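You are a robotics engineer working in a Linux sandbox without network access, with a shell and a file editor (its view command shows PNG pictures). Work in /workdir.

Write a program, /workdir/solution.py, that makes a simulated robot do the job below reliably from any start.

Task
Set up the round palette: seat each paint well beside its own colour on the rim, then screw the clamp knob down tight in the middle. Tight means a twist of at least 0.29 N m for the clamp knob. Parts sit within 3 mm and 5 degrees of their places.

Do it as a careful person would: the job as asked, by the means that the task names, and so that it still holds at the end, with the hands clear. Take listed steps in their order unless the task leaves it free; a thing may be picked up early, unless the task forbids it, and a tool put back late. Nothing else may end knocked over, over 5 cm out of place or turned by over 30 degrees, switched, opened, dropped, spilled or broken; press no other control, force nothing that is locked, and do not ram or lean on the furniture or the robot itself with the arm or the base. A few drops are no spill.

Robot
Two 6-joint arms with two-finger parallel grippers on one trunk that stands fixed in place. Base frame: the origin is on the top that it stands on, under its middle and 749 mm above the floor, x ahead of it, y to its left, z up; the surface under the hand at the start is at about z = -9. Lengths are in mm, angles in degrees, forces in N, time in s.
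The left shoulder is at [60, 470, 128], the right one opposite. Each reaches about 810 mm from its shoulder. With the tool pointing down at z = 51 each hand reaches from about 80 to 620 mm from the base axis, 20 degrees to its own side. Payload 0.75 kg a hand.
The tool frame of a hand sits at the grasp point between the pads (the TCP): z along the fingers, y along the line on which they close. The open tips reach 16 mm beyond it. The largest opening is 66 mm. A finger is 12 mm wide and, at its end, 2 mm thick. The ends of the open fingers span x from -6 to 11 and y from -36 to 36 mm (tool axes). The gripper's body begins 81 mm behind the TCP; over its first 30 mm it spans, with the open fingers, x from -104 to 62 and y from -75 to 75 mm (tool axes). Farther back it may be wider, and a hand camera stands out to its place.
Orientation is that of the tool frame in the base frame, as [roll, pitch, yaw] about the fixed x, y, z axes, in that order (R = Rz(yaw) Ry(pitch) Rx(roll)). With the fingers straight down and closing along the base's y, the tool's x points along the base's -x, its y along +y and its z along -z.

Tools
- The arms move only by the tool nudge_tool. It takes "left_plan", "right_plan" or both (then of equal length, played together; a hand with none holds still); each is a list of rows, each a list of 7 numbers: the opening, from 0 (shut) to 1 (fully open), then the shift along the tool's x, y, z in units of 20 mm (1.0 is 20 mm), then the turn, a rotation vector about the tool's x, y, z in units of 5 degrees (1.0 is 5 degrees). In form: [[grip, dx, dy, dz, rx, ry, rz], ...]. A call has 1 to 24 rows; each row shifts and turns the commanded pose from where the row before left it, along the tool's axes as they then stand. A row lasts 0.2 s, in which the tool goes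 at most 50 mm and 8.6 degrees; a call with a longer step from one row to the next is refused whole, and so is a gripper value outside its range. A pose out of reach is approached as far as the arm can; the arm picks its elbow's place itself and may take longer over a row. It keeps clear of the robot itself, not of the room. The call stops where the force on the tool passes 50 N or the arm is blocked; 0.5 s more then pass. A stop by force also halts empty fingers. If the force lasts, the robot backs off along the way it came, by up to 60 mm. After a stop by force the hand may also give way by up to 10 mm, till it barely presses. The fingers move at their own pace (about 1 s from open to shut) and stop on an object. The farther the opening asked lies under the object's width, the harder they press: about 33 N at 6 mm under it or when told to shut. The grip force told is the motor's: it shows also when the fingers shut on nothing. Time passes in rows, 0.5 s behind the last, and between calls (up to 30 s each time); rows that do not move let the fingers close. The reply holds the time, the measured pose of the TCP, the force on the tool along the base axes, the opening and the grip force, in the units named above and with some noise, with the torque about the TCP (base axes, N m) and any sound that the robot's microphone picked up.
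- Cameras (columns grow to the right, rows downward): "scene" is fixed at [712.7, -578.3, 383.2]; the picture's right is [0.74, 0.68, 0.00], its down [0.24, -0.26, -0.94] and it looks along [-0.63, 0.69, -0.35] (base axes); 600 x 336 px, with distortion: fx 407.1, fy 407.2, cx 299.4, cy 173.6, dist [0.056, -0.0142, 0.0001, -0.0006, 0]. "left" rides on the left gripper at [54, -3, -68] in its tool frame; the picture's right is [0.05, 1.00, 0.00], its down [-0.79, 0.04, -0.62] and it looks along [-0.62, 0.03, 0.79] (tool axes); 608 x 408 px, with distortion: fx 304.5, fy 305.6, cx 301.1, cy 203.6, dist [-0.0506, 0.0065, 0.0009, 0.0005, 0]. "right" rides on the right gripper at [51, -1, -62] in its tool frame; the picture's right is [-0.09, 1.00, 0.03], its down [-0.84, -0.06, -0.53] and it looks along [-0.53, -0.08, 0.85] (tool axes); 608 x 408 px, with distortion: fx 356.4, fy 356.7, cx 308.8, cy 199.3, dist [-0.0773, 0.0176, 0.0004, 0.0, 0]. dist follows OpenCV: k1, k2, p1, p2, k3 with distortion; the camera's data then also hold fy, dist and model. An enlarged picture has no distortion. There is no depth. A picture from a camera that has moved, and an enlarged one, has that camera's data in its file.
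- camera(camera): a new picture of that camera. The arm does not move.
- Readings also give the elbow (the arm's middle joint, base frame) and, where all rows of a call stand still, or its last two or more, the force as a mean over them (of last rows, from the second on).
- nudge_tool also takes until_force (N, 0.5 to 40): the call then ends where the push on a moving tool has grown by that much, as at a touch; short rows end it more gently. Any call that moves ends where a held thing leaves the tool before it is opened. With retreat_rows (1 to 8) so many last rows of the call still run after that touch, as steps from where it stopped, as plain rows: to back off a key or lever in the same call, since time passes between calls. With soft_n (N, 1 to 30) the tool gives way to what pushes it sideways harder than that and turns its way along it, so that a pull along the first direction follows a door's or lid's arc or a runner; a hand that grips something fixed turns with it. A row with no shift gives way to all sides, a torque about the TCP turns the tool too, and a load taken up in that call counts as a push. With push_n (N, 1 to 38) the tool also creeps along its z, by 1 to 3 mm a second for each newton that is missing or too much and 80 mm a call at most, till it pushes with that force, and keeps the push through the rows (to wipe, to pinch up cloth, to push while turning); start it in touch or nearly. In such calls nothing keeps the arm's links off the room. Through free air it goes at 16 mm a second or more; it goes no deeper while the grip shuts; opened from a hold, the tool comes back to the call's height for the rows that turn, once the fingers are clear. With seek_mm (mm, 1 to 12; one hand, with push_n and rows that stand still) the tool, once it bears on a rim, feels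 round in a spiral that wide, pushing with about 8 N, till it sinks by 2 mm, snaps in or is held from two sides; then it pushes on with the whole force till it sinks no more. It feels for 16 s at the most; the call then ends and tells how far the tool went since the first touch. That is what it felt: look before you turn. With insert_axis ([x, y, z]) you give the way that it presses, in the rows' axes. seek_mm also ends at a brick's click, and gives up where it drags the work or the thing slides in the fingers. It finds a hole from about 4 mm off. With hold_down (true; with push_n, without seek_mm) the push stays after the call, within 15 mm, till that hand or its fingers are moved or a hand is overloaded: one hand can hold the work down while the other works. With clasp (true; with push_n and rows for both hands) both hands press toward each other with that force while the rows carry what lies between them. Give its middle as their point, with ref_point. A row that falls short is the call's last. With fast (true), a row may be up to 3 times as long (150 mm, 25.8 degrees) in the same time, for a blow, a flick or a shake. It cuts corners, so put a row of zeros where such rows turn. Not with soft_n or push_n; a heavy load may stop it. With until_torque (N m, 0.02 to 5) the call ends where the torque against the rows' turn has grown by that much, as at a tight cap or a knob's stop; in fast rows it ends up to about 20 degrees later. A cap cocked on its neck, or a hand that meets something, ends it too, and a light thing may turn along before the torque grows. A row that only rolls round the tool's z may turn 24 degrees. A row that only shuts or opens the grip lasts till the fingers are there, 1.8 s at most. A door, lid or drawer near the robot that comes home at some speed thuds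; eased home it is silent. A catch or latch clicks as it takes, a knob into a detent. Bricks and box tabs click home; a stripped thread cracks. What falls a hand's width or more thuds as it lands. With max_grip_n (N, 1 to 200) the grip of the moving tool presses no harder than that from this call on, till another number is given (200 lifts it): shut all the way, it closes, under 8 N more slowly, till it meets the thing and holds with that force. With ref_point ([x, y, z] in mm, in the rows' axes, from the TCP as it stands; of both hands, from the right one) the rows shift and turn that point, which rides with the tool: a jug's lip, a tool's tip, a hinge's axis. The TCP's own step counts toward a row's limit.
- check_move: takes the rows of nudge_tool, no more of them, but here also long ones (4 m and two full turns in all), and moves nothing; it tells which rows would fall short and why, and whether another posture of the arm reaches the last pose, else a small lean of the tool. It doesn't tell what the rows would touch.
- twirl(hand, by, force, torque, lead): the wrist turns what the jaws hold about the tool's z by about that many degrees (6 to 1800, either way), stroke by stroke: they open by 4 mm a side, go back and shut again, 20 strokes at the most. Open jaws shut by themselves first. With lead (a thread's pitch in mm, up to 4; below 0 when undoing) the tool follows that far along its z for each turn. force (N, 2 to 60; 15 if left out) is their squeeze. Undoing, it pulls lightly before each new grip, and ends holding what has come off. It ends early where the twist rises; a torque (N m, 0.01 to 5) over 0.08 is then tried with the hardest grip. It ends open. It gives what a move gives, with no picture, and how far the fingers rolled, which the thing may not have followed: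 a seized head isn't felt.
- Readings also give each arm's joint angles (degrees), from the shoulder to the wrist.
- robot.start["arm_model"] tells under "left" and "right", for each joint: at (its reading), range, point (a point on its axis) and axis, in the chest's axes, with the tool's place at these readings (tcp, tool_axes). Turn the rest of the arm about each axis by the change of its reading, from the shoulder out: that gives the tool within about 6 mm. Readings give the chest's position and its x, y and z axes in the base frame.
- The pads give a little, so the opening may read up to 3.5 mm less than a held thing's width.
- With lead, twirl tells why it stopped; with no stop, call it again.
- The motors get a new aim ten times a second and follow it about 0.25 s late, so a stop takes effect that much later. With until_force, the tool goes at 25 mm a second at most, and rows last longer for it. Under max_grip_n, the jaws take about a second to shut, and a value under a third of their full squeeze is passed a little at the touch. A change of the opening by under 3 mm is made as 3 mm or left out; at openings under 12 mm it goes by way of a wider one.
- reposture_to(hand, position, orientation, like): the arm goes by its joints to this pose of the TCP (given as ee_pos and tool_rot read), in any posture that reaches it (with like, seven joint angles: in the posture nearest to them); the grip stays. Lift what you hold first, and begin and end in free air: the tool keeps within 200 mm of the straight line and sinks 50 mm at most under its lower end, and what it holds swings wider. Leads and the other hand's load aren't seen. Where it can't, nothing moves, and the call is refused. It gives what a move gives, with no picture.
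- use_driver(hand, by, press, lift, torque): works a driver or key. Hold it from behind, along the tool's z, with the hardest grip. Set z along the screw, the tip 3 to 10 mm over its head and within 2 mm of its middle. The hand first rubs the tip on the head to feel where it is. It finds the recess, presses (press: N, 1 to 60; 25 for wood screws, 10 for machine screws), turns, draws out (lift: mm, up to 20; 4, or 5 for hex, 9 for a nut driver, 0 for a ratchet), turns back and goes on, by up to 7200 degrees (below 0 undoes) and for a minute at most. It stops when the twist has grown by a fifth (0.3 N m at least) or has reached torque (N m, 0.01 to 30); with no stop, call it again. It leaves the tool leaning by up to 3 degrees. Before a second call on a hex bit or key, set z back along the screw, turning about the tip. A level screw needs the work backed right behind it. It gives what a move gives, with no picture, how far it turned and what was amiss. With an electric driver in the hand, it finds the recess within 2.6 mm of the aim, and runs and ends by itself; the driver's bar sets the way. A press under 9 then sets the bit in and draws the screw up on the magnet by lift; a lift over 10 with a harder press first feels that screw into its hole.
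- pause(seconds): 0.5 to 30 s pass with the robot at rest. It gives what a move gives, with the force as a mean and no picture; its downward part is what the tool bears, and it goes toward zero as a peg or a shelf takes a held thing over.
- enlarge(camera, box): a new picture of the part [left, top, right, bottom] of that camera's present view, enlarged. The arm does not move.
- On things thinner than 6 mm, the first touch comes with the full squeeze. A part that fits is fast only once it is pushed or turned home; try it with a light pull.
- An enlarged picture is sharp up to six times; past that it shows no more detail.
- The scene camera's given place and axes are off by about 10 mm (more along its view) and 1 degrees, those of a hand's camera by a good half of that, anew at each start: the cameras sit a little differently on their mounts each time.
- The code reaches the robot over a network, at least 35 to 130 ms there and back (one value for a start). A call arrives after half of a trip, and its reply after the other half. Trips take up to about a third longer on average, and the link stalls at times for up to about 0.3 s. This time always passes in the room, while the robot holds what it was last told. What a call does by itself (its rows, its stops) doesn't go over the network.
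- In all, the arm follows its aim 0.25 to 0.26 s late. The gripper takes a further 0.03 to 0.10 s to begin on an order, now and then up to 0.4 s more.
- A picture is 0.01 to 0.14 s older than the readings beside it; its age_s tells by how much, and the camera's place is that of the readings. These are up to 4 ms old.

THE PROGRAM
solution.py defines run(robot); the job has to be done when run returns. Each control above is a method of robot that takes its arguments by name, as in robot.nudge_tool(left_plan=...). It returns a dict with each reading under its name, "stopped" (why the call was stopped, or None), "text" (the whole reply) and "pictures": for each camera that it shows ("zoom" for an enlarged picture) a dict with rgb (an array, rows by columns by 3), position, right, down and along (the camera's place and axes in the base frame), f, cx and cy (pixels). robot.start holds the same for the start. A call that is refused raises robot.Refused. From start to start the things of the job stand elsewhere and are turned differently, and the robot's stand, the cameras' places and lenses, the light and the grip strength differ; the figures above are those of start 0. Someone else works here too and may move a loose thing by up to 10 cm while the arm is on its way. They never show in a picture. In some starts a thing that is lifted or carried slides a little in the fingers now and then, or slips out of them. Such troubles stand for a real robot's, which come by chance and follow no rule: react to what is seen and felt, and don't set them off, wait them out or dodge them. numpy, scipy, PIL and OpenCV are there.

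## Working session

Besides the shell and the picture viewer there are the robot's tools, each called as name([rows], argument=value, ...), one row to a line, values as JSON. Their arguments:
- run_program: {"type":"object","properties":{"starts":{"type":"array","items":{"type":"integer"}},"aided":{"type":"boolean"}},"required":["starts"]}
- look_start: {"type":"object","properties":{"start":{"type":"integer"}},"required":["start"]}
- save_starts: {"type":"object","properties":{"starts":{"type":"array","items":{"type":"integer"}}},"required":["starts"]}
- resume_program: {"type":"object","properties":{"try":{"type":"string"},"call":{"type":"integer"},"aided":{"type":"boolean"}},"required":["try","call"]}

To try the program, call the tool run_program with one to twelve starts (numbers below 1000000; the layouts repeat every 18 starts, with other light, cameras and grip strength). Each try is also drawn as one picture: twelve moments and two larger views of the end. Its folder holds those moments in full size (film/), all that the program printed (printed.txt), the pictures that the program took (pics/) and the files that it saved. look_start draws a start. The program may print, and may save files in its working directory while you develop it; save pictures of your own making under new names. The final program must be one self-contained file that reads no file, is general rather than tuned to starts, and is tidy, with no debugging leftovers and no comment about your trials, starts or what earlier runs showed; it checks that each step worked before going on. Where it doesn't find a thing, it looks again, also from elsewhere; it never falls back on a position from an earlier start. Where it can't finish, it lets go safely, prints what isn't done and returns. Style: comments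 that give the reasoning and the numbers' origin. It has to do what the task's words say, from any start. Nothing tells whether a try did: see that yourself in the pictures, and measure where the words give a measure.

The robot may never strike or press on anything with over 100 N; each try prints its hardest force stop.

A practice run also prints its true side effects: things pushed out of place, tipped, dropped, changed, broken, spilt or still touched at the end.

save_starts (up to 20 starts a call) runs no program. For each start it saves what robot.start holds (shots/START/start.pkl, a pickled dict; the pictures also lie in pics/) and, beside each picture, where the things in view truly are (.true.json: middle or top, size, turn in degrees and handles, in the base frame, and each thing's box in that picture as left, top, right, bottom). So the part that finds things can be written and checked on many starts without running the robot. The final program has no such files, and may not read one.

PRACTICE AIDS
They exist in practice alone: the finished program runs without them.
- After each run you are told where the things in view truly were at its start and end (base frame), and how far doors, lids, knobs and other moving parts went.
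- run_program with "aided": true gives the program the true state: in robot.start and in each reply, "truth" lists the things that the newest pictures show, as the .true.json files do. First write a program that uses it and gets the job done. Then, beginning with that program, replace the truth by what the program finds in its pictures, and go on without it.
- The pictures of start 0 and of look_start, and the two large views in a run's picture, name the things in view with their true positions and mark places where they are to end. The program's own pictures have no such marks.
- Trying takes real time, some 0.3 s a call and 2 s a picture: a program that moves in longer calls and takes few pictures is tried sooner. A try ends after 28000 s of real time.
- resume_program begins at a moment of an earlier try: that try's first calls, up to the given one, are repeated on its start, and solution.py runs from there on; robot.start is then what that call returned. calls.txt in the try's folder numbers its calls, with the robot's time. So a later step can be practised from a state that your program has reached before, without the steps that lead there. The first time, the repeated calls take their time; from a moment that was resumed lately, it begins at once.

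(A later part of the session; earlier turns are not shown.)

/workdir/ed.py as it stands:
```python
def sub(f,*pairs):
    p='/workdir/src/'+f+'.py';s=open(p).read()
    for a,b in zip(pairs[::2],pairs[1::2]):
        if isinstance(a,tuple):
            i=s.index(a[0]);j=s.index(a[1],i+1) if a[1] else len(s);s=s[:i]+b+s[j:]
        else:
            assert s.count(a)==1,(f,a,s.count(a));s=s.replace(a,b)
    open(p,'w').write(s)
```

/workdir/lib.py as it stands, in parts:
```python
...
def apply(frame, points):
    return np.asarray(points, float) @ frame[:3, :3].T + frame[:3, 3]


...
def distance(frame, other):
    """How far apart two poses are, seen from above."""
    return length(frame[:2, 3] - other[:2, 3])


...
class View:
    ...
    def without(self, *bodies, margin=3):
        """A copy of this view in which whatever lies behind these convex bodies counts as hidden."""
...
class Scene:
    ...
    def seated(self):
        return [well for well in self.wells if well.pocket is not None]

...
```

```bash
cd /workdir && cat src/a_head.py src/c_view.py
```

```text
"""Set up the round palette: seat the six paint wells, then screw the clamp knob tight."""
import collections
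import contextlib
import copy
import functools
import itertools

import cv2
import numpy as np
from scipy.optimize import least_squares, linear_sum_assignment
from scipy.signal import fftconvolve
from scipy.spatial.transform import Rotation

SIDES = ("left", "right")


class Trouble(Exception):
    """A step did not work; the message says what was seen or felt."""


# ------------------------------------------------------------------------------------------
# Poses: 4 x 4 matrices, lengths in mm, angles in degrees
# ------------------------------------------------------------------------------------------

def pose(position=(0, 0, 0), turn=(0, 0, 0)):
    """The pose with this position and this rotation vector."""
    out = np.eye(4)
    out[:3, :3] = cv2.Rodrigues(np.radians(np.asarray(turn, float)))[0]
    out[:3, 3] = position
    return out


def shift(x=0.0, y=0.0, z=0.0):
    return pose((x, y, z))


def turn(x=0.0, y=0.0, z=0.0):
    return pose(turn=(x, y, z))


def inverse(frame):
    return np.linalg.inv(frame)


def turn_of(frame):
    return Rotation.from_matrix(frame[:3, :3]).as_rotvec(degrees=True)


def parts_of(frame):
    return np.r_[frame[:3, 3], turn_of(frame)]


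def yaw_of(frame):
    return np.degrees(np.arctan2(frame[1, 0], frame[0, 0]))


def tilt_of(frame):
    return np.degrees(np.arccos(np.clip(frame[2, 2], -1, 1)))


def apply(frame, points):
    return np.asarray(points, float) @ frame[:3, :3].T + frame[:3, 3]


def wrap(angle):
    return (angle + 180) % 360 - 180


def length(vector):
    return np.linalg.norm(vector, axis=-1)


def distance(frame, other):
    """How far apart two poses are, seen from above."""
    return length(frame[:2, 3] - other[:2, 3])


def polar(radius, angles, z=0.0):
    """Points at this radius and height, at these angles round the z axis."""
    a = np.radians(angles)
    return np.stack(np.broadcast_arrays(radius * np.cos(a), radius * np.sin(a), z), -1)


def level(frame):
    """The same place and yaw, without the tilt."""
    return pose(frame[:3, 3], (0, 0, yaw_of(frame)))
# ------------------------------------------------------------------------------------------
# Pictures, and fitting a shape's edges to them
# ------------------------------------------------------------------------------------------

# Layers of a picture: greatest channel, least channel, their difference, and saturation.
BRIGHT, WHITE, VIVID, PURE = range(4)


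class Edges:
    """Sample points on a shape's edges, in its own frame.

    The layer falls off in the direction `across`. With a width, the point lies in the middle of
    a strip that wide, and the layer falls off on both sides.
    """

    FIELDS = ("points", "along", "across", "layer", "width")

    def __init__(self, points, along, across, layer, width=0.0):
        self.points = np.asarray(points, float)
        self.along = np.broadcast_to(along, self.points.shape)
        self.across = np.broadcast_to(across, self.points.shape)
        self.layer = np.broadcast_to(layer, len(self.points))
        self.width = np.broadcast_to(width, len(self.points))

    def __add__(self, other):
        return Edges(*(np.concatenate([getattr(self, f), getattr(other, f)]) for f in self.FIELDS))

    def __getitem__(self, which):
        return Edges(*(getattr(self, f)[which] for f in self.FIELDS))

    def moved(self, frame):
        rotation = frame[:3, :3].T
        return Edges(apply(frame, self.points), self.along @ rotation, self.across @ rotation, self.layer, self.width)

    def beside(self, distance, layer, sign=1, z=0.0):
        """Plain edges that run this far across from these."""
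        return Edges(self.points + distance * self.across + [0, 0, z], self.along, sign * self.across, layer)

    @staticmethod
    def circle(radius, z, angles, layer, outward=1):
        return Edges(polar(radius, angles, z), polar(1, angles + 90), polar(outward, angles), layer)

    @staticmethod
    def line(start, end, count, layer, width=0.0, across=None):
        start, end = np.asarray(start, float), np.asarray(end, float)
        along = (end - start) / length(end - start)
        points = start + np.outer((np.arange(count) + 0.5) / count, end - start)
        return Edges(points, along, np.cross(along, [0, 0, 1]) if across is None else across, layer, width)

    @staticmethod
    def polygon(corners, spacing, layer, width=0.0):
        """Lines that join the corners anticlockwise, but stop 2 mm short of them."""
        lines = []
        for a, b in zip(corners, np.roll(corners, -1, 0)):
            inset = 2 * (b - a) / length(b - a)
            lines.append(Edges.line(a + inset, b - inset, int(length(b - a) / spacing) - 1, layer, width))
        return sum(lines[1:], lines[0])


class View:
    """A hand camera's picture, with the camera's pose and a mask of what is not hidden."""

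    def __init__(self, picture, frame):
        self.frame = frame
        self.index = picture.get("index", -1)  #D
        self.focal = np.array([picture["f"], picture.get("fy", picture["f"])])
        self.middle = np.array([picture["cx"], picture["cy"]])
        self.distortion = picture.get("dist", np.zeros(5))
        self.rgb = cv2.GaussianBlur(picture["rgb"].astype(np.float32), (0, 0), 0.7)
        most, least = self.rgb.max(2), self.rgb.min(2)
        # Dividing by the surroundings makes a contrast the same in light and shade; the offsets
        # keep the grain in dark parts from counting.
        light, pale = (cv2.GaussianBlur(layer, (0, 0), 14) for layer in (most, least))
        self.layers = np.dstack([most / (light + 20), least / (pale + 40), (most - least) / (light + 20),
                                 (most - least) / (most + 12)])
        self.clear = np.ones(most.shape, np.uint8)

    def project(self, points):
        p = apply(inverse(self.frame), points)
        xy = p[..., :2] / np.maximum(p[..., 2:], 1.0)
        x, y = xy[..., 0], xy[..., 1]
        k1, k2, p1, p2, k3 = self.distortion
        r2 = np.minimum(x * x + y * y, 2.5)     # the lens model holds within the picture only
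        radial = 1 + r2 * (k1 + r2 * (k2 + r2 * k3))
        bent = np.stack([x * radial + 2 * p1 * x * y + p2 * (r2 + 2 * x * x),
                         y * radial + 2 * p2 * x * y + p1 * (r2 + 2 * y * y)], -1)
        return np.clip(bent * self.focal + self.middle, -5000, 5000)

    def sample(self, image, points):
        """The image's values where an array of points (rows x columns x 3) shows; 0 outside."""
        return cv2.remap(image, self.project(points).astype(np.float32), None, cv2.INTER_LINEAR)

    def without(self, *bodies, margin=3):
        """A copy of this view in which whatever lies behind these convex bodies counts as hidden."""
        other = copy.copy(self)
        other.clear = self.clear.copy()
        for corners in bodies:
            hull = cv2.convexHull(np.round(self.project(corners)).astype(np.int32))
            cv2.fillConvexPoly(other.clear, hull, 0)
            cv2.polylines(other.clear, [hull], True, 0, 2 * margin)
        return other

    def relative_to(self, frame):
        other = copy.copy(self)
        other.frame = inverse(frame) @ self.frame
        return other

    def shows(self, points):
        return self.sample(self.clear, points[None])[0] > 0

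    def eye(self, frame):
        return apply(inverse(frame), self.frame[:3, 3])

    def pixel_size(self, point):
        return length(np.asarray(point) - self.frame[:3, 3]) / self.focal[0]

    def contrast(self, edges, frame, offsets, blur):
        """Each edge's contrast at these offsets across it, and whether that spot can be seen."""
        half = edges.width[:, None] / 2
        rows = np.arange(len(half))

        def spots(more):
            return apply(frame, edges.points[:, None] + edges.across[:, None] * (offsets + more)[..., None])

        def value(more):
            return self.sample(self.layers, spots(more))[rows, :, edges.layer]

        inner = np.where(half > 0, np.maximum(half - blur, 0), -blur)
        fall, rise = value(inner) - value(half + blur), value(-inner) - value(-half - blur)
        strip = np.sqrt(np.maximum(fall, 0) * np.maximum(rise, 0))
        clear = self.clear.astype(np.float32)
        seen = np.minimum(self.sample(clear, spots(half + blur)), self.sample(clear, spots(-half - blur))) > 0.99
        return np.where(half > 0, strip, fall) * seen, seen

    def match(self, edges, frame, reach):
        """Seek each edge within reach (mm). Gives those found, their pixels, and how many showed."""
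        pixel = self.pixel_size(apply(frame, edges.points.mean(0)))
        reach = max(reach, 2.5 * pixel)
        steps = int(min(reach / (0.5 * pixel), 24))
        offsets = np.linspace(-reach, reach, 2 * steps + 1)
        contrast, seen = self.contrast(edges, frame, offsets, max(1.2 * pixel, reach / steps))
        inside = contrast[:, 1:-1]
        peaks = (inside >= contrast[:, :-2]) & (inside > contrast[:, 2:]) & seen[:, :-2] & seen[:, 2:]
        best = 1 + np.argmax(peaks * inside * (1 - 0.6 * (offsets[1:-1] / reach) ** 2), axis=1)
        rows = np.arange(len(best))
        before, top, after = (contrast[rows, best + k] for k in (-1, 0, 1))
        found = peaks[rows, best - 1] & (top > 0.045) & seen[:, steps]      # grain stays under 0.045
        exact = offsets[best] + reach / steps * (after - before) / np.maximum(4 * top - 2 * before - 2 * after, 1e-6)
        pixels = self.project(apply(frame, edges.points + edges.across * exact[:, None]))
        return edges[found], pixels[found], int(seen[:, steps].sum())

    def misses(self, edges, frame, pixels):
        """How many pixels the edges lie beside where they were found."""
        at = self.project(apply(frame, edges.points))
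        along = self.project(apply(frame, edges.points + edges.along)) - at
        off = pixels - at
        return (along[:, 0] * off[:, 1] - along[:, 1] * off[:, 0]) / (length(along) + 1e-9)

    def fit(self, edges, guess, spread, reaches=(6, 4, 2.5, 1.5, 1.2), begin=None):
        """The pose near the guess at which the edges lie on the picture's.

        `spread` is how far off the guess may be: shifts and turns along its own x, y and z.
        """
        if not len(edges.points):
            return Fit(guess, 0.0, 0.0)
        spread = np.asarray(spread, float)
        change = np.zeros(6) if begin is None else parts_of(inverse(guess) @ begin) / spread

        def placed(v):
            return guess @ pose((v * spread)[:3], (v * spread)[3:])

        for reach in reaches:
            found, pixels, shown = self.match(edges, placed(change), reach)
            if len(pixels) < 8:
                return Fit(guess, 0.0, shown / len(edges.points))
            pixel = self.pixel_size(apply(placed(change), found.points.mean(0)))
            for tolerance in np.maximum(np.array([0.5, 0.25, 0.2]) * reach / pixel, 0.7):
                miss = self.misses(found, placed(change), pixels)
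                slope = np.stack([self.misses(found, placed(change + 0.01 * e), pixels) - miss
                                  for e in np.eye(6)], 1) / 0.01
                weighted = slope.T / (1 + (miss / tolerance) ** 2)
                change -= np.linalg.solve(weighted @ slope + np.eye(6), weighted @ miss + change)
        close = np.abs(self.misses(found, placed(change), pixels)) < max(1.0, 0.6 / pixel)
        return Fit(placed(change), close.sum() / max(shown, 1), shown / len(edges.points))

    def search(self, edges, around, half, yaws, count=1, step=1.5):
        """The best few level poses of a flat shape within half (mm) of a point, by trying all."""
        rim = int(length(edges.points[:, :2]).max() / step) + 2
        inner = int(half / step)
        grid = plan_grid(around, inner + rim, step)
        plan = cv2.GaussianBlur(self.sample(self.layers, grid)[..., edges.layer[0]], (0, 0), 0.6)
        clear = cv2.erode(self.sample(self.clear, grid), np.ones((7, 7), np.uint8))
        size = 2 * inner + 1

        @functools.cache
        def strength(direction):
            down, right = polar(2.0, direction)[:2]
            fall, rise = (plan - cv2.warpAffine(plan, np.array([[1, 0, k * right], [0, 1, k * down]]), None)
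                          for k in (-1, 1))
            # The cap makes a whole faint outline count for more than a few strong edges.
            edge = np.clip(np.minimum(fall, rise) if edges.width[0] else fall - rise, 0, 0.2) / 0.2
            return cv2.GaussianBlur(cv2.dilate(edge * clear, np.ones((3, 3), np.uint8)), (0, 0), 0.8)

        scores = np.zeros((len(yaws), size, size), np.float32)
        for score, yaw in zip(scores, yaws):
            corners = np.round(apply(turn(z=yaw), edges.points)[:, :2] / step).astype(int) + rim
            directions = np.degrees(np.arctan2(edges.across[:, 1], edges.across[:, 0])) + yaw
            for (i, j), direction in zip(corners, np.round(directions / 20) % 18 * 20):
                score += strength(direction)[i:i + size, j:j + size]
        best, found = scores.max(0) / len(edges.points), []
        while len(found) < count and best.max() > 0.25:
            i, j = np.unravel_index(best.argmax(), best.shape)
            found.append(pose(grid[i + rim, j + rim], (0, 0, yaws[scores[:, i, j].argmax()])))
            cv2.circle(best, (int(j), int(i)), int(6 / step), 0, -1)
        return found


def plan_grid(around, half, step):
    """A level grid of points, half steps to each side; rows run along x, columns along y."""
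    ticks = np.arange(-half, half + 1) * step
    return np.stack(np.meshgrid(ticks, ticks, [0.0], indexing="ij"), -1)[:, :, 0] + around


# support: the part of the edges in sight that were found; shown: the part that was in sight
Fit = collections.namedtuple("Fit", "frame support shown")


def merit(found):
    """The part of all its edges that a fit has found."""
    return found.support * found.shown


def best_first(fits):
    return sorted(fits, key=merit, reverse=True)
```

```bash
cd /workdir && cat src/h_scene.py src/g_things.py
```

```text
# ------------------------------------------------------------------------------------------
# Keeping track of what is where
# ------------------------------------------------------------------------------------------

# Stations (radius, swing to the middle, twist) from which the two cameras cover all that the arms
# reach, and further ones for when something is missed.
SURVEY = [(230, 15, 0), (230, 30, 45), (380, 15, 45), (380, 45, 120), (340, 72, 0)]
SECOND_SURVEY = [(260, 30, 120), (320, 45, 0), (320, 45, -45), (260, 45, -120), (300, 10, -45), (430, 50, 0)]
TABLE = -9.0        # the table's height as the task gives it, good to a centimetre
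TRAY = 6.0          # how much higher a thing stands on a tray


class Scene:
    def __init__(self, hands):
        self.hands = hands
        self.kit, self.table = Kit(), TABLE
        self.palette = self.knob = None
        self.pockets = None     # for each paint, the pocket beside its colour
        self.wells = []

    @property
    def things(self):
        return self.wells + [self.knob]

    def seat(self, pocket):
        return self.palette @ self.kit.seat(pocket)

    def stud(self):
        return apply(self.palette, [0, 0, self.kit.stud_top])

    def use(self, hand):
        """Give this hand the table to itself."""
        hand.other.park()
        return hand

    def ground(self, view):
        """Where the camera's axis meets the level midway between table and trays."""
        place, axis = view.frame[:3, 3], view.frame[:3, 2]
        return place + axis * (self.table + TRAY / 2 - place[2]) / axis[2]

    def tour(self, hand, stations):
        return self.use(hand).shots_from([hand.station(radius, inward, 300, twist, 12)
                                          for radius, inward, twist in stations])

    def survey(self):
        """Find everything, and measure the cameras' and the arms' errors on the way."""
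        shots = []
        for hand in self.hands:
            own = list(self.tour(hand, SURVEY))
            hand.find_mount(own)
            shots += own
        for stations in (SECOND_SURVEY, SURVEY, None):
            try:
                if self.palette is None:
                    self.measure_palette(shots)
                return self.find_parts([shot.hand.view(shot) for shot in shots])
            except Trouble as trouble:
                if not stations:
                    raise
                print(f"Looking again: {trouble}")
                shots += [shot for hand in self.hands for shot in self.tour(hand, stations)]

    def measure_palette(self, shots):
        """Look at the palette from four postures of each arm: that tells its size and calibrates them."""
        rim = np.array([0, 0, self.kit.rim_height])
        views = (shot.hand.view(shot) for shot in shots[::-1])
        fits = (find_palette(view, self.kit, self.ground(view) + rim, 330) for view in views)
        found = next((found for found in fits if found and found.shown > 0.5), None)
        if not found:
            raise Trouble("the palette is not to be seen")
        sightings = []
        for hand in self.hands[::-1]:
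            middle = np.r_[found.frame[:2, 3], self.table] + rim
            postures = ((200, 0, 30), (110, 90, 0), (70, -20, 0), (110, -90, 0), (150, 45, 30), (150, -45, 30))
            own = []
            for shot in self.use(hand).shots_from(hand.viewpoint(middle, *posture) for posture in postures):
                view = hand.view(shot)
                again = find_palette(view, self.kit, middle, 150)
                if again:
                    mark(view, self.kit.palette, again)  #D
                    found, middle[:2] = again, again.frame[:2, 3]
                    own.append((shot, inverse(view.frame) @ found.frame))
                if len(own) == 4:
                    break
            if len(own) < 3:
                raise Trouble(f"the {hand.side} camera made out the palette only {len(own)} times")
            sightings += own
        palette, size, scatter = calibrate(self.hands, sightings)
        note("calibrated", len(sightings), palette, size * 190, scatter, self.hands[0].offsets, self.hands[1].offsets)  #D
        if scatter > 2.5:
            for hand in self.hands:
                hand.offsets = np.zeros(6)
            raise Trouble("the pictures do not agree on where the palette is")
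        self.palette, self.kit = palette, Kit(size)
        self.table = palette[2, 3] - self.kit.rim_height
        for hand in self.hands:
            hand.cruise = self.stud()[2] + 46       # a held well passes 15 mm over the stud
        # Glare can wash out a patch of the rim, so the colour wheel is read as a whole.
        tints = sum(rim_tints(shot.hand.view(shot), self.kit, palette) for shot, _ in sightings)
        wheels = [(first + way * np.arange(6)) % 6 for first in range(6) for way in (1, -1)]
        self.pockets = min(wheels, key=lambda wheel: wheel_error(tints[wheel]))

    def find_parts(self, views):
        kit = self.kit
        wells = distinct([well for view in views
                          for well in find_wells(view, kit, self.ground(view) + [0, 0, kit.well_height], 330)])
        knobs = [knob for view in views for knob in find_knobs(view, kit, self.ground(view), 330)]
        for f, c in wells: note("well", f.frame, f.support, f.shown, np.angle(c, deg=True), abs(c))  #D
        for f, _ in distinct([(f, 0) for f in knobs]): note("knob", f.frame, f.support, f.shown)  #D
        if len(wells) < 6 or not knobs:
            raise Trouble(f"{len(wells)} of the six wells and {'the' if knobs else 'no'} knob were seen")
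        chosen, _ = linear_sum_assignment([hue_errors(colour) - 40 * merit(found) for found, colour in wells])
        self.wells = [Well(kit, level(wells[k][0].frame), wells[k][1]) for k in chosen]
        self.knob = Knob(kit, level(max(knobs, key=merit).frame))
        self.name_wells()

    def name_wells(self):
        """Each paint occurs once, so neighbouring hues are told apart by their order."""
        _, paints = linear_sum_assignment([hue_errors(well.colour) ** 2 for well in self.wells])
        for well, paint in zip(self.wells, paints):
            well.name, well.home = f"the {PAINTS[paint]} well", self.pockets[paint]

    def seated(self):
        return [well for well in self.wells if well.pocket is not None]

    def without_loose(self, view):
        """The view less the knob and the loose wells, where they may hide a part of the palette."""
        return view.without(*(apply(thing.frame, thing.body) for thing in self.things if thing not in self.seated()
                              and distance(thing.frame, self.palette) < self.kit.radius + 40))

    def see_palette(self, view):
        """Bring the palette's pose up to date. Tells whether the view shows it."""
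        kit, seated, view = self.kit, self.seated(), self.without_loose(view)

        def fit(guess):     # seated wells hide the ribs, and stand in for them
            seats = [kit.seat(well.pocket) for well in seated]
            bare = view.without(*(apply(guess @ seat, kit.well_body) for seat in seats))
            edges = sum((kit.seated_well(view.eye(guess @ seat)).moved(seat) for seat in seats),
                        kit.palette[bare.shows(apply(guess, kit.palette.points))])
            result = view.fit(edges, level(guess), (3, 3, 1, 0.4, 0.4, 1.5))
            return result._replace(shown=result.shown * len(edges.points) / len(kit.palette.points))

        def evidence(result):       # a short arc of the rim fits at any yaw, so the number of edges counts
            return (result.support - 0.3) * result.shown

        found = fit(self.palette)
        note("  palette", inverse(level(self.palette)) @ found.frame, found.support, found.shown)  #D
        if found.support < 0.6:         # it may have been pushed or turned
            ring = view.fit(kit.ring, level(self.palette), (10, 10, 2, 0.5, 0.5, 0.1), (14, 8, 5, 3)).frame
            guesses = [ring @ turn(z=angle) for angle in range(-24, 25, 6)]
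            anew = find_palette(view, kit, self.palette[:3, 3], 150)
            if anew:
                guesses.append(anew.frame)
            # All six pockets look alike, so the colours have to tell which is which.
            moved = max((fit(min((guess @ turn(z=angle) for angle in range(0, 360, 60)),
                                 key=lambda frame: wheel_error(rim_tints(view, kit, frame)[self.pockets])))
                         for guess in guesses), key=evidence)
            note("  palette anew", inverse(level(self.palette)) @ moved.frame, moved.support, moved.shown)  #D
            if moved.support > found.support + 0.1 and evidence(moved) > evidence(found):
                found = moved
        mark(view, kit.palette, found)  #D
        if found.support < 0.4:
            return False
        self.palette = found.frame
        for well in seated:
            well.frame = self.seat(well.pocket)
        return True

    def views_of(self, point, height, back):
        """Views of a point from four sides, first by the hand that is nearer to it."""
        for hand in sorted(self.hands, key=lambda hand: length(point - hand.tool[:3, 3])):
            poses = (hand.viewpoint(point, height, twist, back) for twist in (0, 90, 160, -90))
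            yield from map(hand.view, self.use(hand).shots_from(poses))

    def palette_views(self):
        yield from filter(self.see_palette, self.views_of(self.palette[:3, 3], 100, 35))
        raise Trouble("the palette is no longer to be seen")

    def adopt(self, thing, fits):
        """Take the first of these fits that is not simply another thing. Tells whether there is one."""
        for found in fits:
            if all(length(found.frame[:3, 3] - other.frame[:3, 3]) > 18 for other in self.things if other is not thing):
                note("  spot", thing.name, inverse(thing.frame) @ found.frame, found.support, found.shown, len(fits))  #D
                # A small tilt is the fit's error: what stands on the table or a tray is level.
                thing.frame = level(found.frame) if tilt_of(found.frame) < 6 else found.frame
                return True
        return False

    def spot(self, thing, view):
        """Bring a thing's pose up to date, if it shows in its old place or level within 14 cm of it."""
        if thing.frame[2, 3] < self.palette[2, 3]:      # the rim may hide a part of it
            view = view.without(apply(self.palette, self.kit.ring.points))
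        fits = thing.find(view, np.r_[thing.frame[:2, 3], self.table + TRAY / 2 + thing.height], 140)
        in_place = thing.fit(view, thing.frame, (6, 6, 4, 1, 1, 4))
        rivals = [found.support for found in fits if distance(found.frame, in_place.frame) < 20]
        if in_place.support > max(rivals, default=0.7) - 0.03 and in_place.shown > 0.5:
            fits.insert(0, in_place)
        return self.adopt(thing, fits)

    def search(self, thing):
        """Look for a thing round where it was last seen, then all over the table."""
        place, views = np.r_[thing.frame[:2, 3], self.table + thing.height], []
        for view in self.views_of(place, 150, 20):
            if self.adopt(thing, best_first(find_askew(view, thing, place, 160))):
                return
            views.append(view)
        if thing in self.wells and self.see_toppled(thing, views):
            return
        views = [hand.view(shot) for hand in self.hands for shot in self.tour(hand, SURVEY + SECOND_SURVEY)]
        fits = [found for view in views for found in thing.find(view, self.ground(view) + [0, 0, thing.height], 330)]
        if not self.adopt(thing, best_first(fits)):
            raise Trouble(f"{thing.name} is nowhere to be seen, or upside down")

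    def see_toppled(self, well, views):
        """Whether the views show this well on its side. Its paint, seen aslant, then tells the open face."""
        def paint(face):
            tints = (well_tint(view, self.kit, face.frame) for view in aslant if view.eye(face.frame)[2] > 60)
            return max((abs(colour) for colour in tints if well.hue_error(colour) < 25), default=0)

        around = np.r_[well.frame[:2, 3], self.table]
        fits = [(found, 0) for view in views for found in find_toppled(view, self.kit, around, 160)]
        for found, _ in distinct(fits)[:3]:
            aslant = list(self.views_of(found.frame[:3, 3], 90, 100))
            faces = [found, found._replace(frame=found.frame @ shift(z=-well.height) @ turn(x=180))]
            note("  toppled", found.frame[:3, 3], found.frame[:3, 2] * 10, found.support, *map(paint, faces))  #D
            face = max(faces, key=paint)
            if paint(face) > 0.45 and self.adopt(well, [face]):     # the table's light tints even the white base
                return True
        return False

    def obstacles(self, thing):
        """Points along the tops of all the other things."""
        rim = polar(np.array([[0.77], [0.88], [1]]) * self.kit.radius, np.arange(0, 360, 4)).reshape(-1, 3)
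        return np.concatenate([apply(other.frame, other.outline) for other in self.things if other is not thing]
                              + [apply(self.palette, rim), [self.stud()]])
# ------------------------------------------------------------------------------------------
# The loose parts: how each is seen and gripped
# ------------------------------------------------------------------------------------------

# The tool's pose in the thing's frame, and how much less welcome it is than the best grasp.
Grasp = collections.namedtuple("Grasp", "tool cost")


def tip_drop(lean):
    """How far a leaning fingertip's corner lies below its middle; the tip is 10.4 mm wide."""
    return 5.2 * abs(np.sin(np.radians(lean)))


class Well:
    """A paint well. Seated wells leave no room between them, so it is pinched by one wall."""

    opening, release = 22.0, 16.0       # the gap on the way to the wall, and on letting go
    widths = (0.8, 7.0)                 # the gap reads within these while the wall is held

    def __init__(self, kit, frame, colour):
        self.kit, self.colour = kit, colour
        self.frame = self.origin = frame
        self.height, self.body, self.outline = kit.well_height, kit.well_body, kit.well_strip.points
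        self.name = "a well"
        self.home = self.pocket = None      # the pocket where it belongs, and the one it sits in

    def grasps(self):
        """The curved wall is free in any pocket. A side wall and a lean serve to reach farther."""
        corners = self.kit.corners
        walls = ((corners[3], 90, 0), (corners[:2].mean(0), -30, 25), (corners[-2:].mean(0), 30, 25))
        for (point, heading, cost), flip, lean in itertools.product(walls, (0, 180), (0, 12, -12, 22, -22, 32, -32)):
            depth = self.kit.paint_depth - 2 - tip_drop(lean)       # the tips stay 2 mm over the paint
            yield Grasp(pointing_down(point - [0, 0, depth], heading + flip, lean) @ pose(-FINGERTIP), cost + abs(lean))

    def toppled_grasps(self):
        """On its side it is taken from above, between its base and its brim, by its top third."""
        tips = apply(self.frame, [0, 0, -self.height / 2])
        tips[2] = apply(self.frame, self.body)[:, 2].max() - 17
        for heading in yaw_of(self.frame @ turn(y=-90)) + np.array([90, -90]):
            yield Grasp(inverse(self.frame) @ pointing_down(tips, heading) @ pose(-FINGERTIP), 0)

    def tipped(self, spot, yaw):
        """Its pose on edge at a spot, tipped from its side towards its base. It balances at about 30 degrees."""
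        frame = turn(z=yaw) @ pose(turn=42 * np.cross(self.frame[:3, 2], [0, 0, 1])) @ pose(turn=turn_of(self.frame))
        return pose(spot[:3, 3] - [0, 0, self.height + apply(frame, self.body)[:, 2].min()]) @ frame

    def fit(self, view, guess, spread, pivot=np.eye(4)):
        found = fit_well(view, self.kit, guess, spread, pivot)
        mark(view, self.kit.well(view.eye(found.frame)), found)  #D
        return found

    def hue_error(self, colour):
        return np.abs(np.angle(colour / self.colour, deg=True))

    def resembles(self, rgb):
        return np.minimum(np.abs(chroma(rgb + 10)), 0.6) * (self.hue_error(chroma(rgb)) < 20)

    def find(self, view, around, half):
        """What may be this well, the likeliest first: by its hue and by where it was last seen."""
        wells = sorted(find_wells(view, self.kit, around, half),
                       key=lambda w: self.hue_error(w[1]) + min(distance(w[0].frame, self.frame) / 3, 10))
        return [found for found, colour in wells if self.hue_error(colour) < 20]


class Knob:
    """The clamp knob, gripped across its head."""

    name = "the clamp knob"
    opening, release = 50.0, 42.0

    def __init__(self, kit, frame):
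        self.kit, self.height = kit, 0.0
        self.frame = self.origin = frame
        self.widths = (2 * kit.head_radius - 8, 2 * kit.head_radius + 4)
        angles = np.arange(0, 360, 15)
        self.outline = polar(kit.head_radius, angles, kit.knob_height)
        self.body = np.r_[polar(kit.flange_radius, angles), self.outline]

    def grasp(self, heading, lean=0.0, clear=3.0):
        """The tips stay `clear` mm over the flange, and the head lies mid-pad, 2 mm along the tool's x."""
        tips = [0, 0, self.kit.flange_height + clear + tip_drop(lean)]
        return pointing_down(tips, heading, lean) @ shift(-2, 0, -FINGERTIP[2])

    def grasps(self):
        for heading, lean in itertools.product(range(0, 360, 30), (0, 12, -12, 22, -22, 32, -32)):
            yield Grasp(self.grasp(heading, lean), 2 * abs(lean))

    def fit(self, view, guess, spread, pivot=np.eye(4)):
        found = fit_knob(view, self.kit, guess, spread, pivot)
        mark(view, self.kit.knob(view.eye(found.frame)), found)  #D
        return found

    def resembles(self, rgb):
        return np.exp(-rgb.max(-1) / 50)

    def find(self, view, around, half):
        return find_knobs(view, self.kit, around, half)


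def find_askew(view, thing, around, half):
    """What may be a thing that has fallen on or against something.

    At each of the five spots that show its colour best, it is sought at three heights (on the table,
    on the palette, on other wells) and on planes of several slopes.
    """
    grid = plan_grid(around, int(half / 4), 4)
    likeness = cv2.GaussianBlur(thing.resembles(view.sample(view.rgb, grid)) * view.sample(view.clear, grid), (0, 0), 3)
    slopes = np.r_[np.zeros((1, 3)), polar(18, range(0, 360, 60)), polar(36, range(0, 360, 36)),
                   polar(54, range(0, 360, 30))]
    for _ in range(5):
        i, j = np.unravel_index(likeness.argmax(), likeness.shape)
        cv2.circle(likeness, (int(j), int(i)), 9, 0, -1)
        ray = view.frame[:3, 3] - grid[i, j]
        planes = (pose(grid[i, j] + ray * height / ray[2], slope) for height in (4, 19, 34) for slope in slopes)
        fits = (thing.fit(view, plane @ found.frame, (4, 4, 4, 5, 5, 4))
                for plane in planes for found in thing.find(view.relative_to(plane), np.zeros(3), 18))
        yield from best_first(found for found in fits if found.support > 0.7)[:1]
```

```bash
cd /workdir && python3 - <<'E'
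from ed import sub
sub('h_scene', '''        if thing.frame[2, 3] < self.palette[2, 3]:      # the rim may hide a part of it
            view = view.without(apply(self.palette, self.kit.ring.points))
''','''        if self.by_palette(thing) and thing.frame[2, 3] < self.palette[2, 3]:       # the rim may hide a part of it
            view = view.without(apply(self.palette, self.kit.ring.points))
''',
'''    def without_loose(self, view):
        """The view less the knob and the loose wells, where they may hide a part of the palette."""
        return view.without(*(apply(thing.frame, thing.body) for thing in self.things if thing not in self.seated()
                              and distance(thing.frame, self.palette) < self.kit.radius + 40))
''','''    def by_palette(self, thing):
        return distance(thing.frame, self.palette) < self.kit.radius + 40

    def without_loose(self, view):
        """The view less the knob and the loose wells, where they may hide a part of the palette."""
        return view.without(*(apply(thing.frame, thing.body) for thing in self.things
                              if thing not in self.seated() and self.by_palette(thing)))
''')
E
cat /tmp/t4.py; cat src/e_find.py
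```

```text
import sys,time,re;sys.path.insert(0,'/workdir')
from dat import *
import lib;lib.mark=lib.note=lambda *a:0
def get(run):
    d=dbg(run);m=re.search(r'calibrated \d+ \[(.*?)\] ([\d.]+)',d['txt']);kit=Kit(float(m[2])/190);v=np.array(m[1].split(),float)
    return d,kit,pose(v[:3],v[3:])
if __name__=='__main__':
    d,kit,pal=get('056_start50')
    v=sview(d['shots'][50]);w=v.without(apply(pal,kit.ring.points));print('clear',v.clear.mean(),w.clear.mean())
    ims=[]
    for run,c,ii in (('056_start36',[248,3,34],(97,98,99)),('056_start50',[272,-17,38],(101,102,103))):
        d,kit,pal=get(run)
        for i in ii:
            v=sview(d['shots'][i]);f=fit_knob(v,kit,pose(c),(6,6,4,.7,.7,.1));f=fit_knob(v,kit,f.frame,(6,6,4,.7,.7,.1));print(i,f.frame[:3,3],f.support,f.shown,len(find_knobs(v,kit,np.array(c,float),18)))
            im=draw(v,apply(f.frame,kit.knob(v.eye(f.frame)).points)[::2],z=2);ims.append(cv2.getRectSubPix(im,(220,220),tuple(map(float,v.project(f.frame[:3,3])*2))))
    cv2.imwrite('/tmp/m.png',np.hstack(ims))
# ------------------------------------------------------------------------------------------
# Finding the things in a picture
# ------------------------------------------------------------------------------------------

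# The paints in the order of the colour wheel, with their hues in degrees.
PAINTS = ("scarlet", "gamboge", "lemon yellow", "phthalo blue", "ultramarine", "permanent rose")
HUES = np.array([6, 41, 56, 213, 239, 346])


def chroma(rgb):
    """Colour as a complex number: its angle is the hue and its size the saturation."""
    return rgb @ np.exp(2j * np.pi * np.arange(3) / 3) / (rgb.max(-1) + 1e-6)


def tint(colours, whites):
    """The chroma of these pixels, judged against white ones beside them; 0 if too few show."""
    if len(colours) < 5 or len(whites) < 3:
        return 0j
    return chroma(np.median(colours, 0) / (np.median(whites, 0) + 1))


def hue_errors(colour):
    """How many degrees this chroma's hue lies from each of the paints'."""
    return np.abs(wrap(np.degrees(np.angle(colour)) - HUES))


def wheel_error(colours):
    """How badly six chromas match the six paints in order; pale ones count less."""
    return sum(abs(colour) * hue_errors(colour)[paint] for paint, colour in enumerate(colours))


def colours_at(view, points):
    points = points.reshape(1, -1, 3)
    return view.sample(view.rgb, points)[view.sample(view.clear, points) > 0] if points.size else []


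def rim_tints(view, kit, palette):
    """The chroma of the rim beside each of the six pockets."""
    def patch(angles):
        return colours_at(view, apply(palette, polar(np.array([[77], [82], [87]]) * kit.size, angles)))

    whites = patch(np.arange(30, 360, 60))
    return np.array([tint(patch(60 * k + np.arange(-18, 19, 4)), whites) for k in range(6)])


def well_tint(view, kit, well):
    """The chroma of a well's paint."""
    points = plan_grid([0, 0, -kit.paint_depth], 10, 3).reshape(-1, 3)
    shown = kit.shows_in_well(points, view.eye(well), 2) & kit.shows_in_well(points, np.array([0, 0, 1e6]), 2)
    return tint(colours_at(view, apply(well, points[shown])), colours_at(view, apply(well, kit.well_strip.points)))


def find_palette(view, kit, around, half):
    """The palette within half (mm) of a point, with any one of its pockets along x, or None."""
    step = 3.0
    rim = int(kit.radius / step)
    grid = plan_grid(around, int(half / step) + rim, step)
    colour = chroma(view.sample(view.rgb, grid) + 20) * view.sample(view.clear, grid)
    # The rim is a colour wheel: nothing else has a hue that goes once round along a ring.
    place = plan_grid(0, rim, step) @ [1, 1j, 0]
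    ring = np.exp(1j * np.angle(place)) * (np.abs(np.abs(place) - 82 * kit.size) < 12)
    score = np.maximum(*(np.abs(fftconvolve(colour, kernel, "same")) for kernel in (ring, ring.conj())))
    guess = pose(grid[np.unravel_index(score.argmax(), score.shape)])
    guess = view.fit(kit.ring, guess, (15, 15, 20, 3, 3, 0.1), (18, 12, 8, 5, 3)).frame
    # The white gaps between the colours lie beside the ribs.
    circle = apply(guess, polar(np.array([[78], [82], [86]]) * kit.size, np.arange(360)))
    vivid = np.where(view.sample(view.clear, circle), view.sample(view.layers, circle)[..., VIVID], np.nan).mean(0)
    dip = np.minimum(np.roll(vivid, 8), np.roll(vivid, -8)) - (np.roll(vivid, 2) + np.roll(vivid, -2)) / 2
    gap = np.nan_to_num(dip).reshape(6, 60).sum(0).argmax()
    found = view.fit(kit.palette, guess @ turn(z=gap - 30), (10, 10, 20, 3, 3, 3), (4, 2.5, 1.5, 1.2))
    paints = {hue_errors(c).argmin() for c in rim_tints(view, kit, found.frame) if abs(c) > 0.3}
    return found if found.support > 0.45 and len(paints) >= 3 else None


def fit_well(view, kit, guess, spread, pivot=np.eye(4)):
    """First the paint alone, which cannot slip to a wrong edge; then the walls as well.

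    The spread counts along the axes of the pivot, a pose in the well's frame. The paint tells a
    tilt poorly, and other colours may lie near it, so the first pass gets more freedom only as needed.
    """
    back, fits = inverse(pivot), []
    for reaches, freedom in (((2.5, 1.8), (1, 1, 0.05, 0.05, 0.05, 1)), ((7, 4, 2.5), (1, 1, 1, 0.05, 0.05, 1)),
                             ((7, 4, 2.5), 1)):
        rough = view.fit(kit.paint(view.eye(guess)).moved(back), guess @ pivot,
                         np.multiply(spread, freedom), reaches).frame
        fine = view.fit(kit.well(view.eye(rough @ back)).moved(back), guess @ pivot, spread, (1.8, 1.3, 1.0), rough)
        fits.append(fine._replace(frame=fine.frame @ back))
        if fine.support > 0.93:
            break
    return max(fits, key=lambda found: found.support)


def find_wells(view, kit, around, half):
    """The upright wells within half (mm) of a point, each as a fit and the chroma of its paint."""
    def paint_in(well):
        colour = well_tint(view, kit, well)
        return colour if abs(colour) > 0.3 and hue_errors(colour).min() < 16 else None

    wells = []
    for guess in view.search(kit.well_strip[::2], around, half, np.arange(0, 360, 8), 1 + int(half / 20)):
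        if paint_in(guess):
            found = fit_well(view, kit, guess, (8, 8, 6, 3, 3, 6))
            if found.support > 0.62 and found.shown > 0.55 and paint_in(found.frame):
                wells.append((found, paint_in(found.frame)))
    return distinct(wells)


def distinct(wells):
    """Of several sightings of one well, the best, with their chromas summed. Wells are over 32 mm apart."""
    kept = []
    for found, _ in sorted(wells, key=lambda well: -merit(well[0])):
        if all(distance(found.frame, other.frame) > 32 for other, _ in kept):
            kept.append((found, sum(colour for same, colour in wells if distance(same.frame, found.frame) <= 32)))
    return kept


def find_toppled(view, kit, around, half):
    """What may be a well on its side, within half (mm) of a point on the table. Either face may be the open one."""
    for block in view.search(kit.well_block, around + [0, 0, 38], half, np.arange(0, 180, 8), 5):
        for spin in (30, 150, 270):     # it rests on one of the straight walls, or on the curved one
            guess = block @ shift(0, -kit.well_height / 2, -16) @ turn(x=90) @ turn(z=spin)
            edges = kit.toppled_well(view.eye(guess), guess[2, :3])
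            found = view.fit(edges, guess, (8, 8, 8, 3, 3, 3), (10, 6, 4, 2.5, 1.5))
            walls = apply(found.frame, edges.points * [1, 1, 0] - [0, 0, kit.well_height / 2])
            if (len(walls) > 30 and merit(found) > 0.8 and abs(tilt_of(found.frame) - 90) < 14
                    and np.median(np.abs(chroma(colours_at(view, walls)))) < 0.3):
                yield found


def fit_knob(view, kit, guess, spread, pivot=np.eye(4)):
    found = view.fit(kit.knob(view.eye(guess)).moved(inverse(pivot)), guess @ pivot, spread)
    return found._replace(frame=found.frame @ inverse(pivot))


def find_knobs(view, kit, around, half):
    """What may be the knob within half (mm) of a point, the best first: dark discs with no colour."""
    disc = Edges.circle(kit.flange_radius, 0, np.arange(0, 360, 10), BRIGHT, -1)
    fits = []
    for guess in view.search(disc, around, half, [0], 1 + int(half / 20)):
        found = fit_knob(view, kit, guess, (6, 6, 4, 0.7, 0.7, 0.1))
        inside, outside = (colours_at(view, apply(found.frame, np.multiply.outer(radii, disc.points)))
                           for radii in ([0.2, 0.5, 0.8], [1.3, 1.6]))
        if found.support > 0.55 and found.shown > 0.6 and len(inside) and len(outside):
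            darkness = np.percentile(inside.max(1), 80) / np.median(outside.max(1))
            if darkness < 1 and np.median(np.abs(chroma(inside + 20))) < 0.25:
                fits.append(found)
    return best_first(fits)
```

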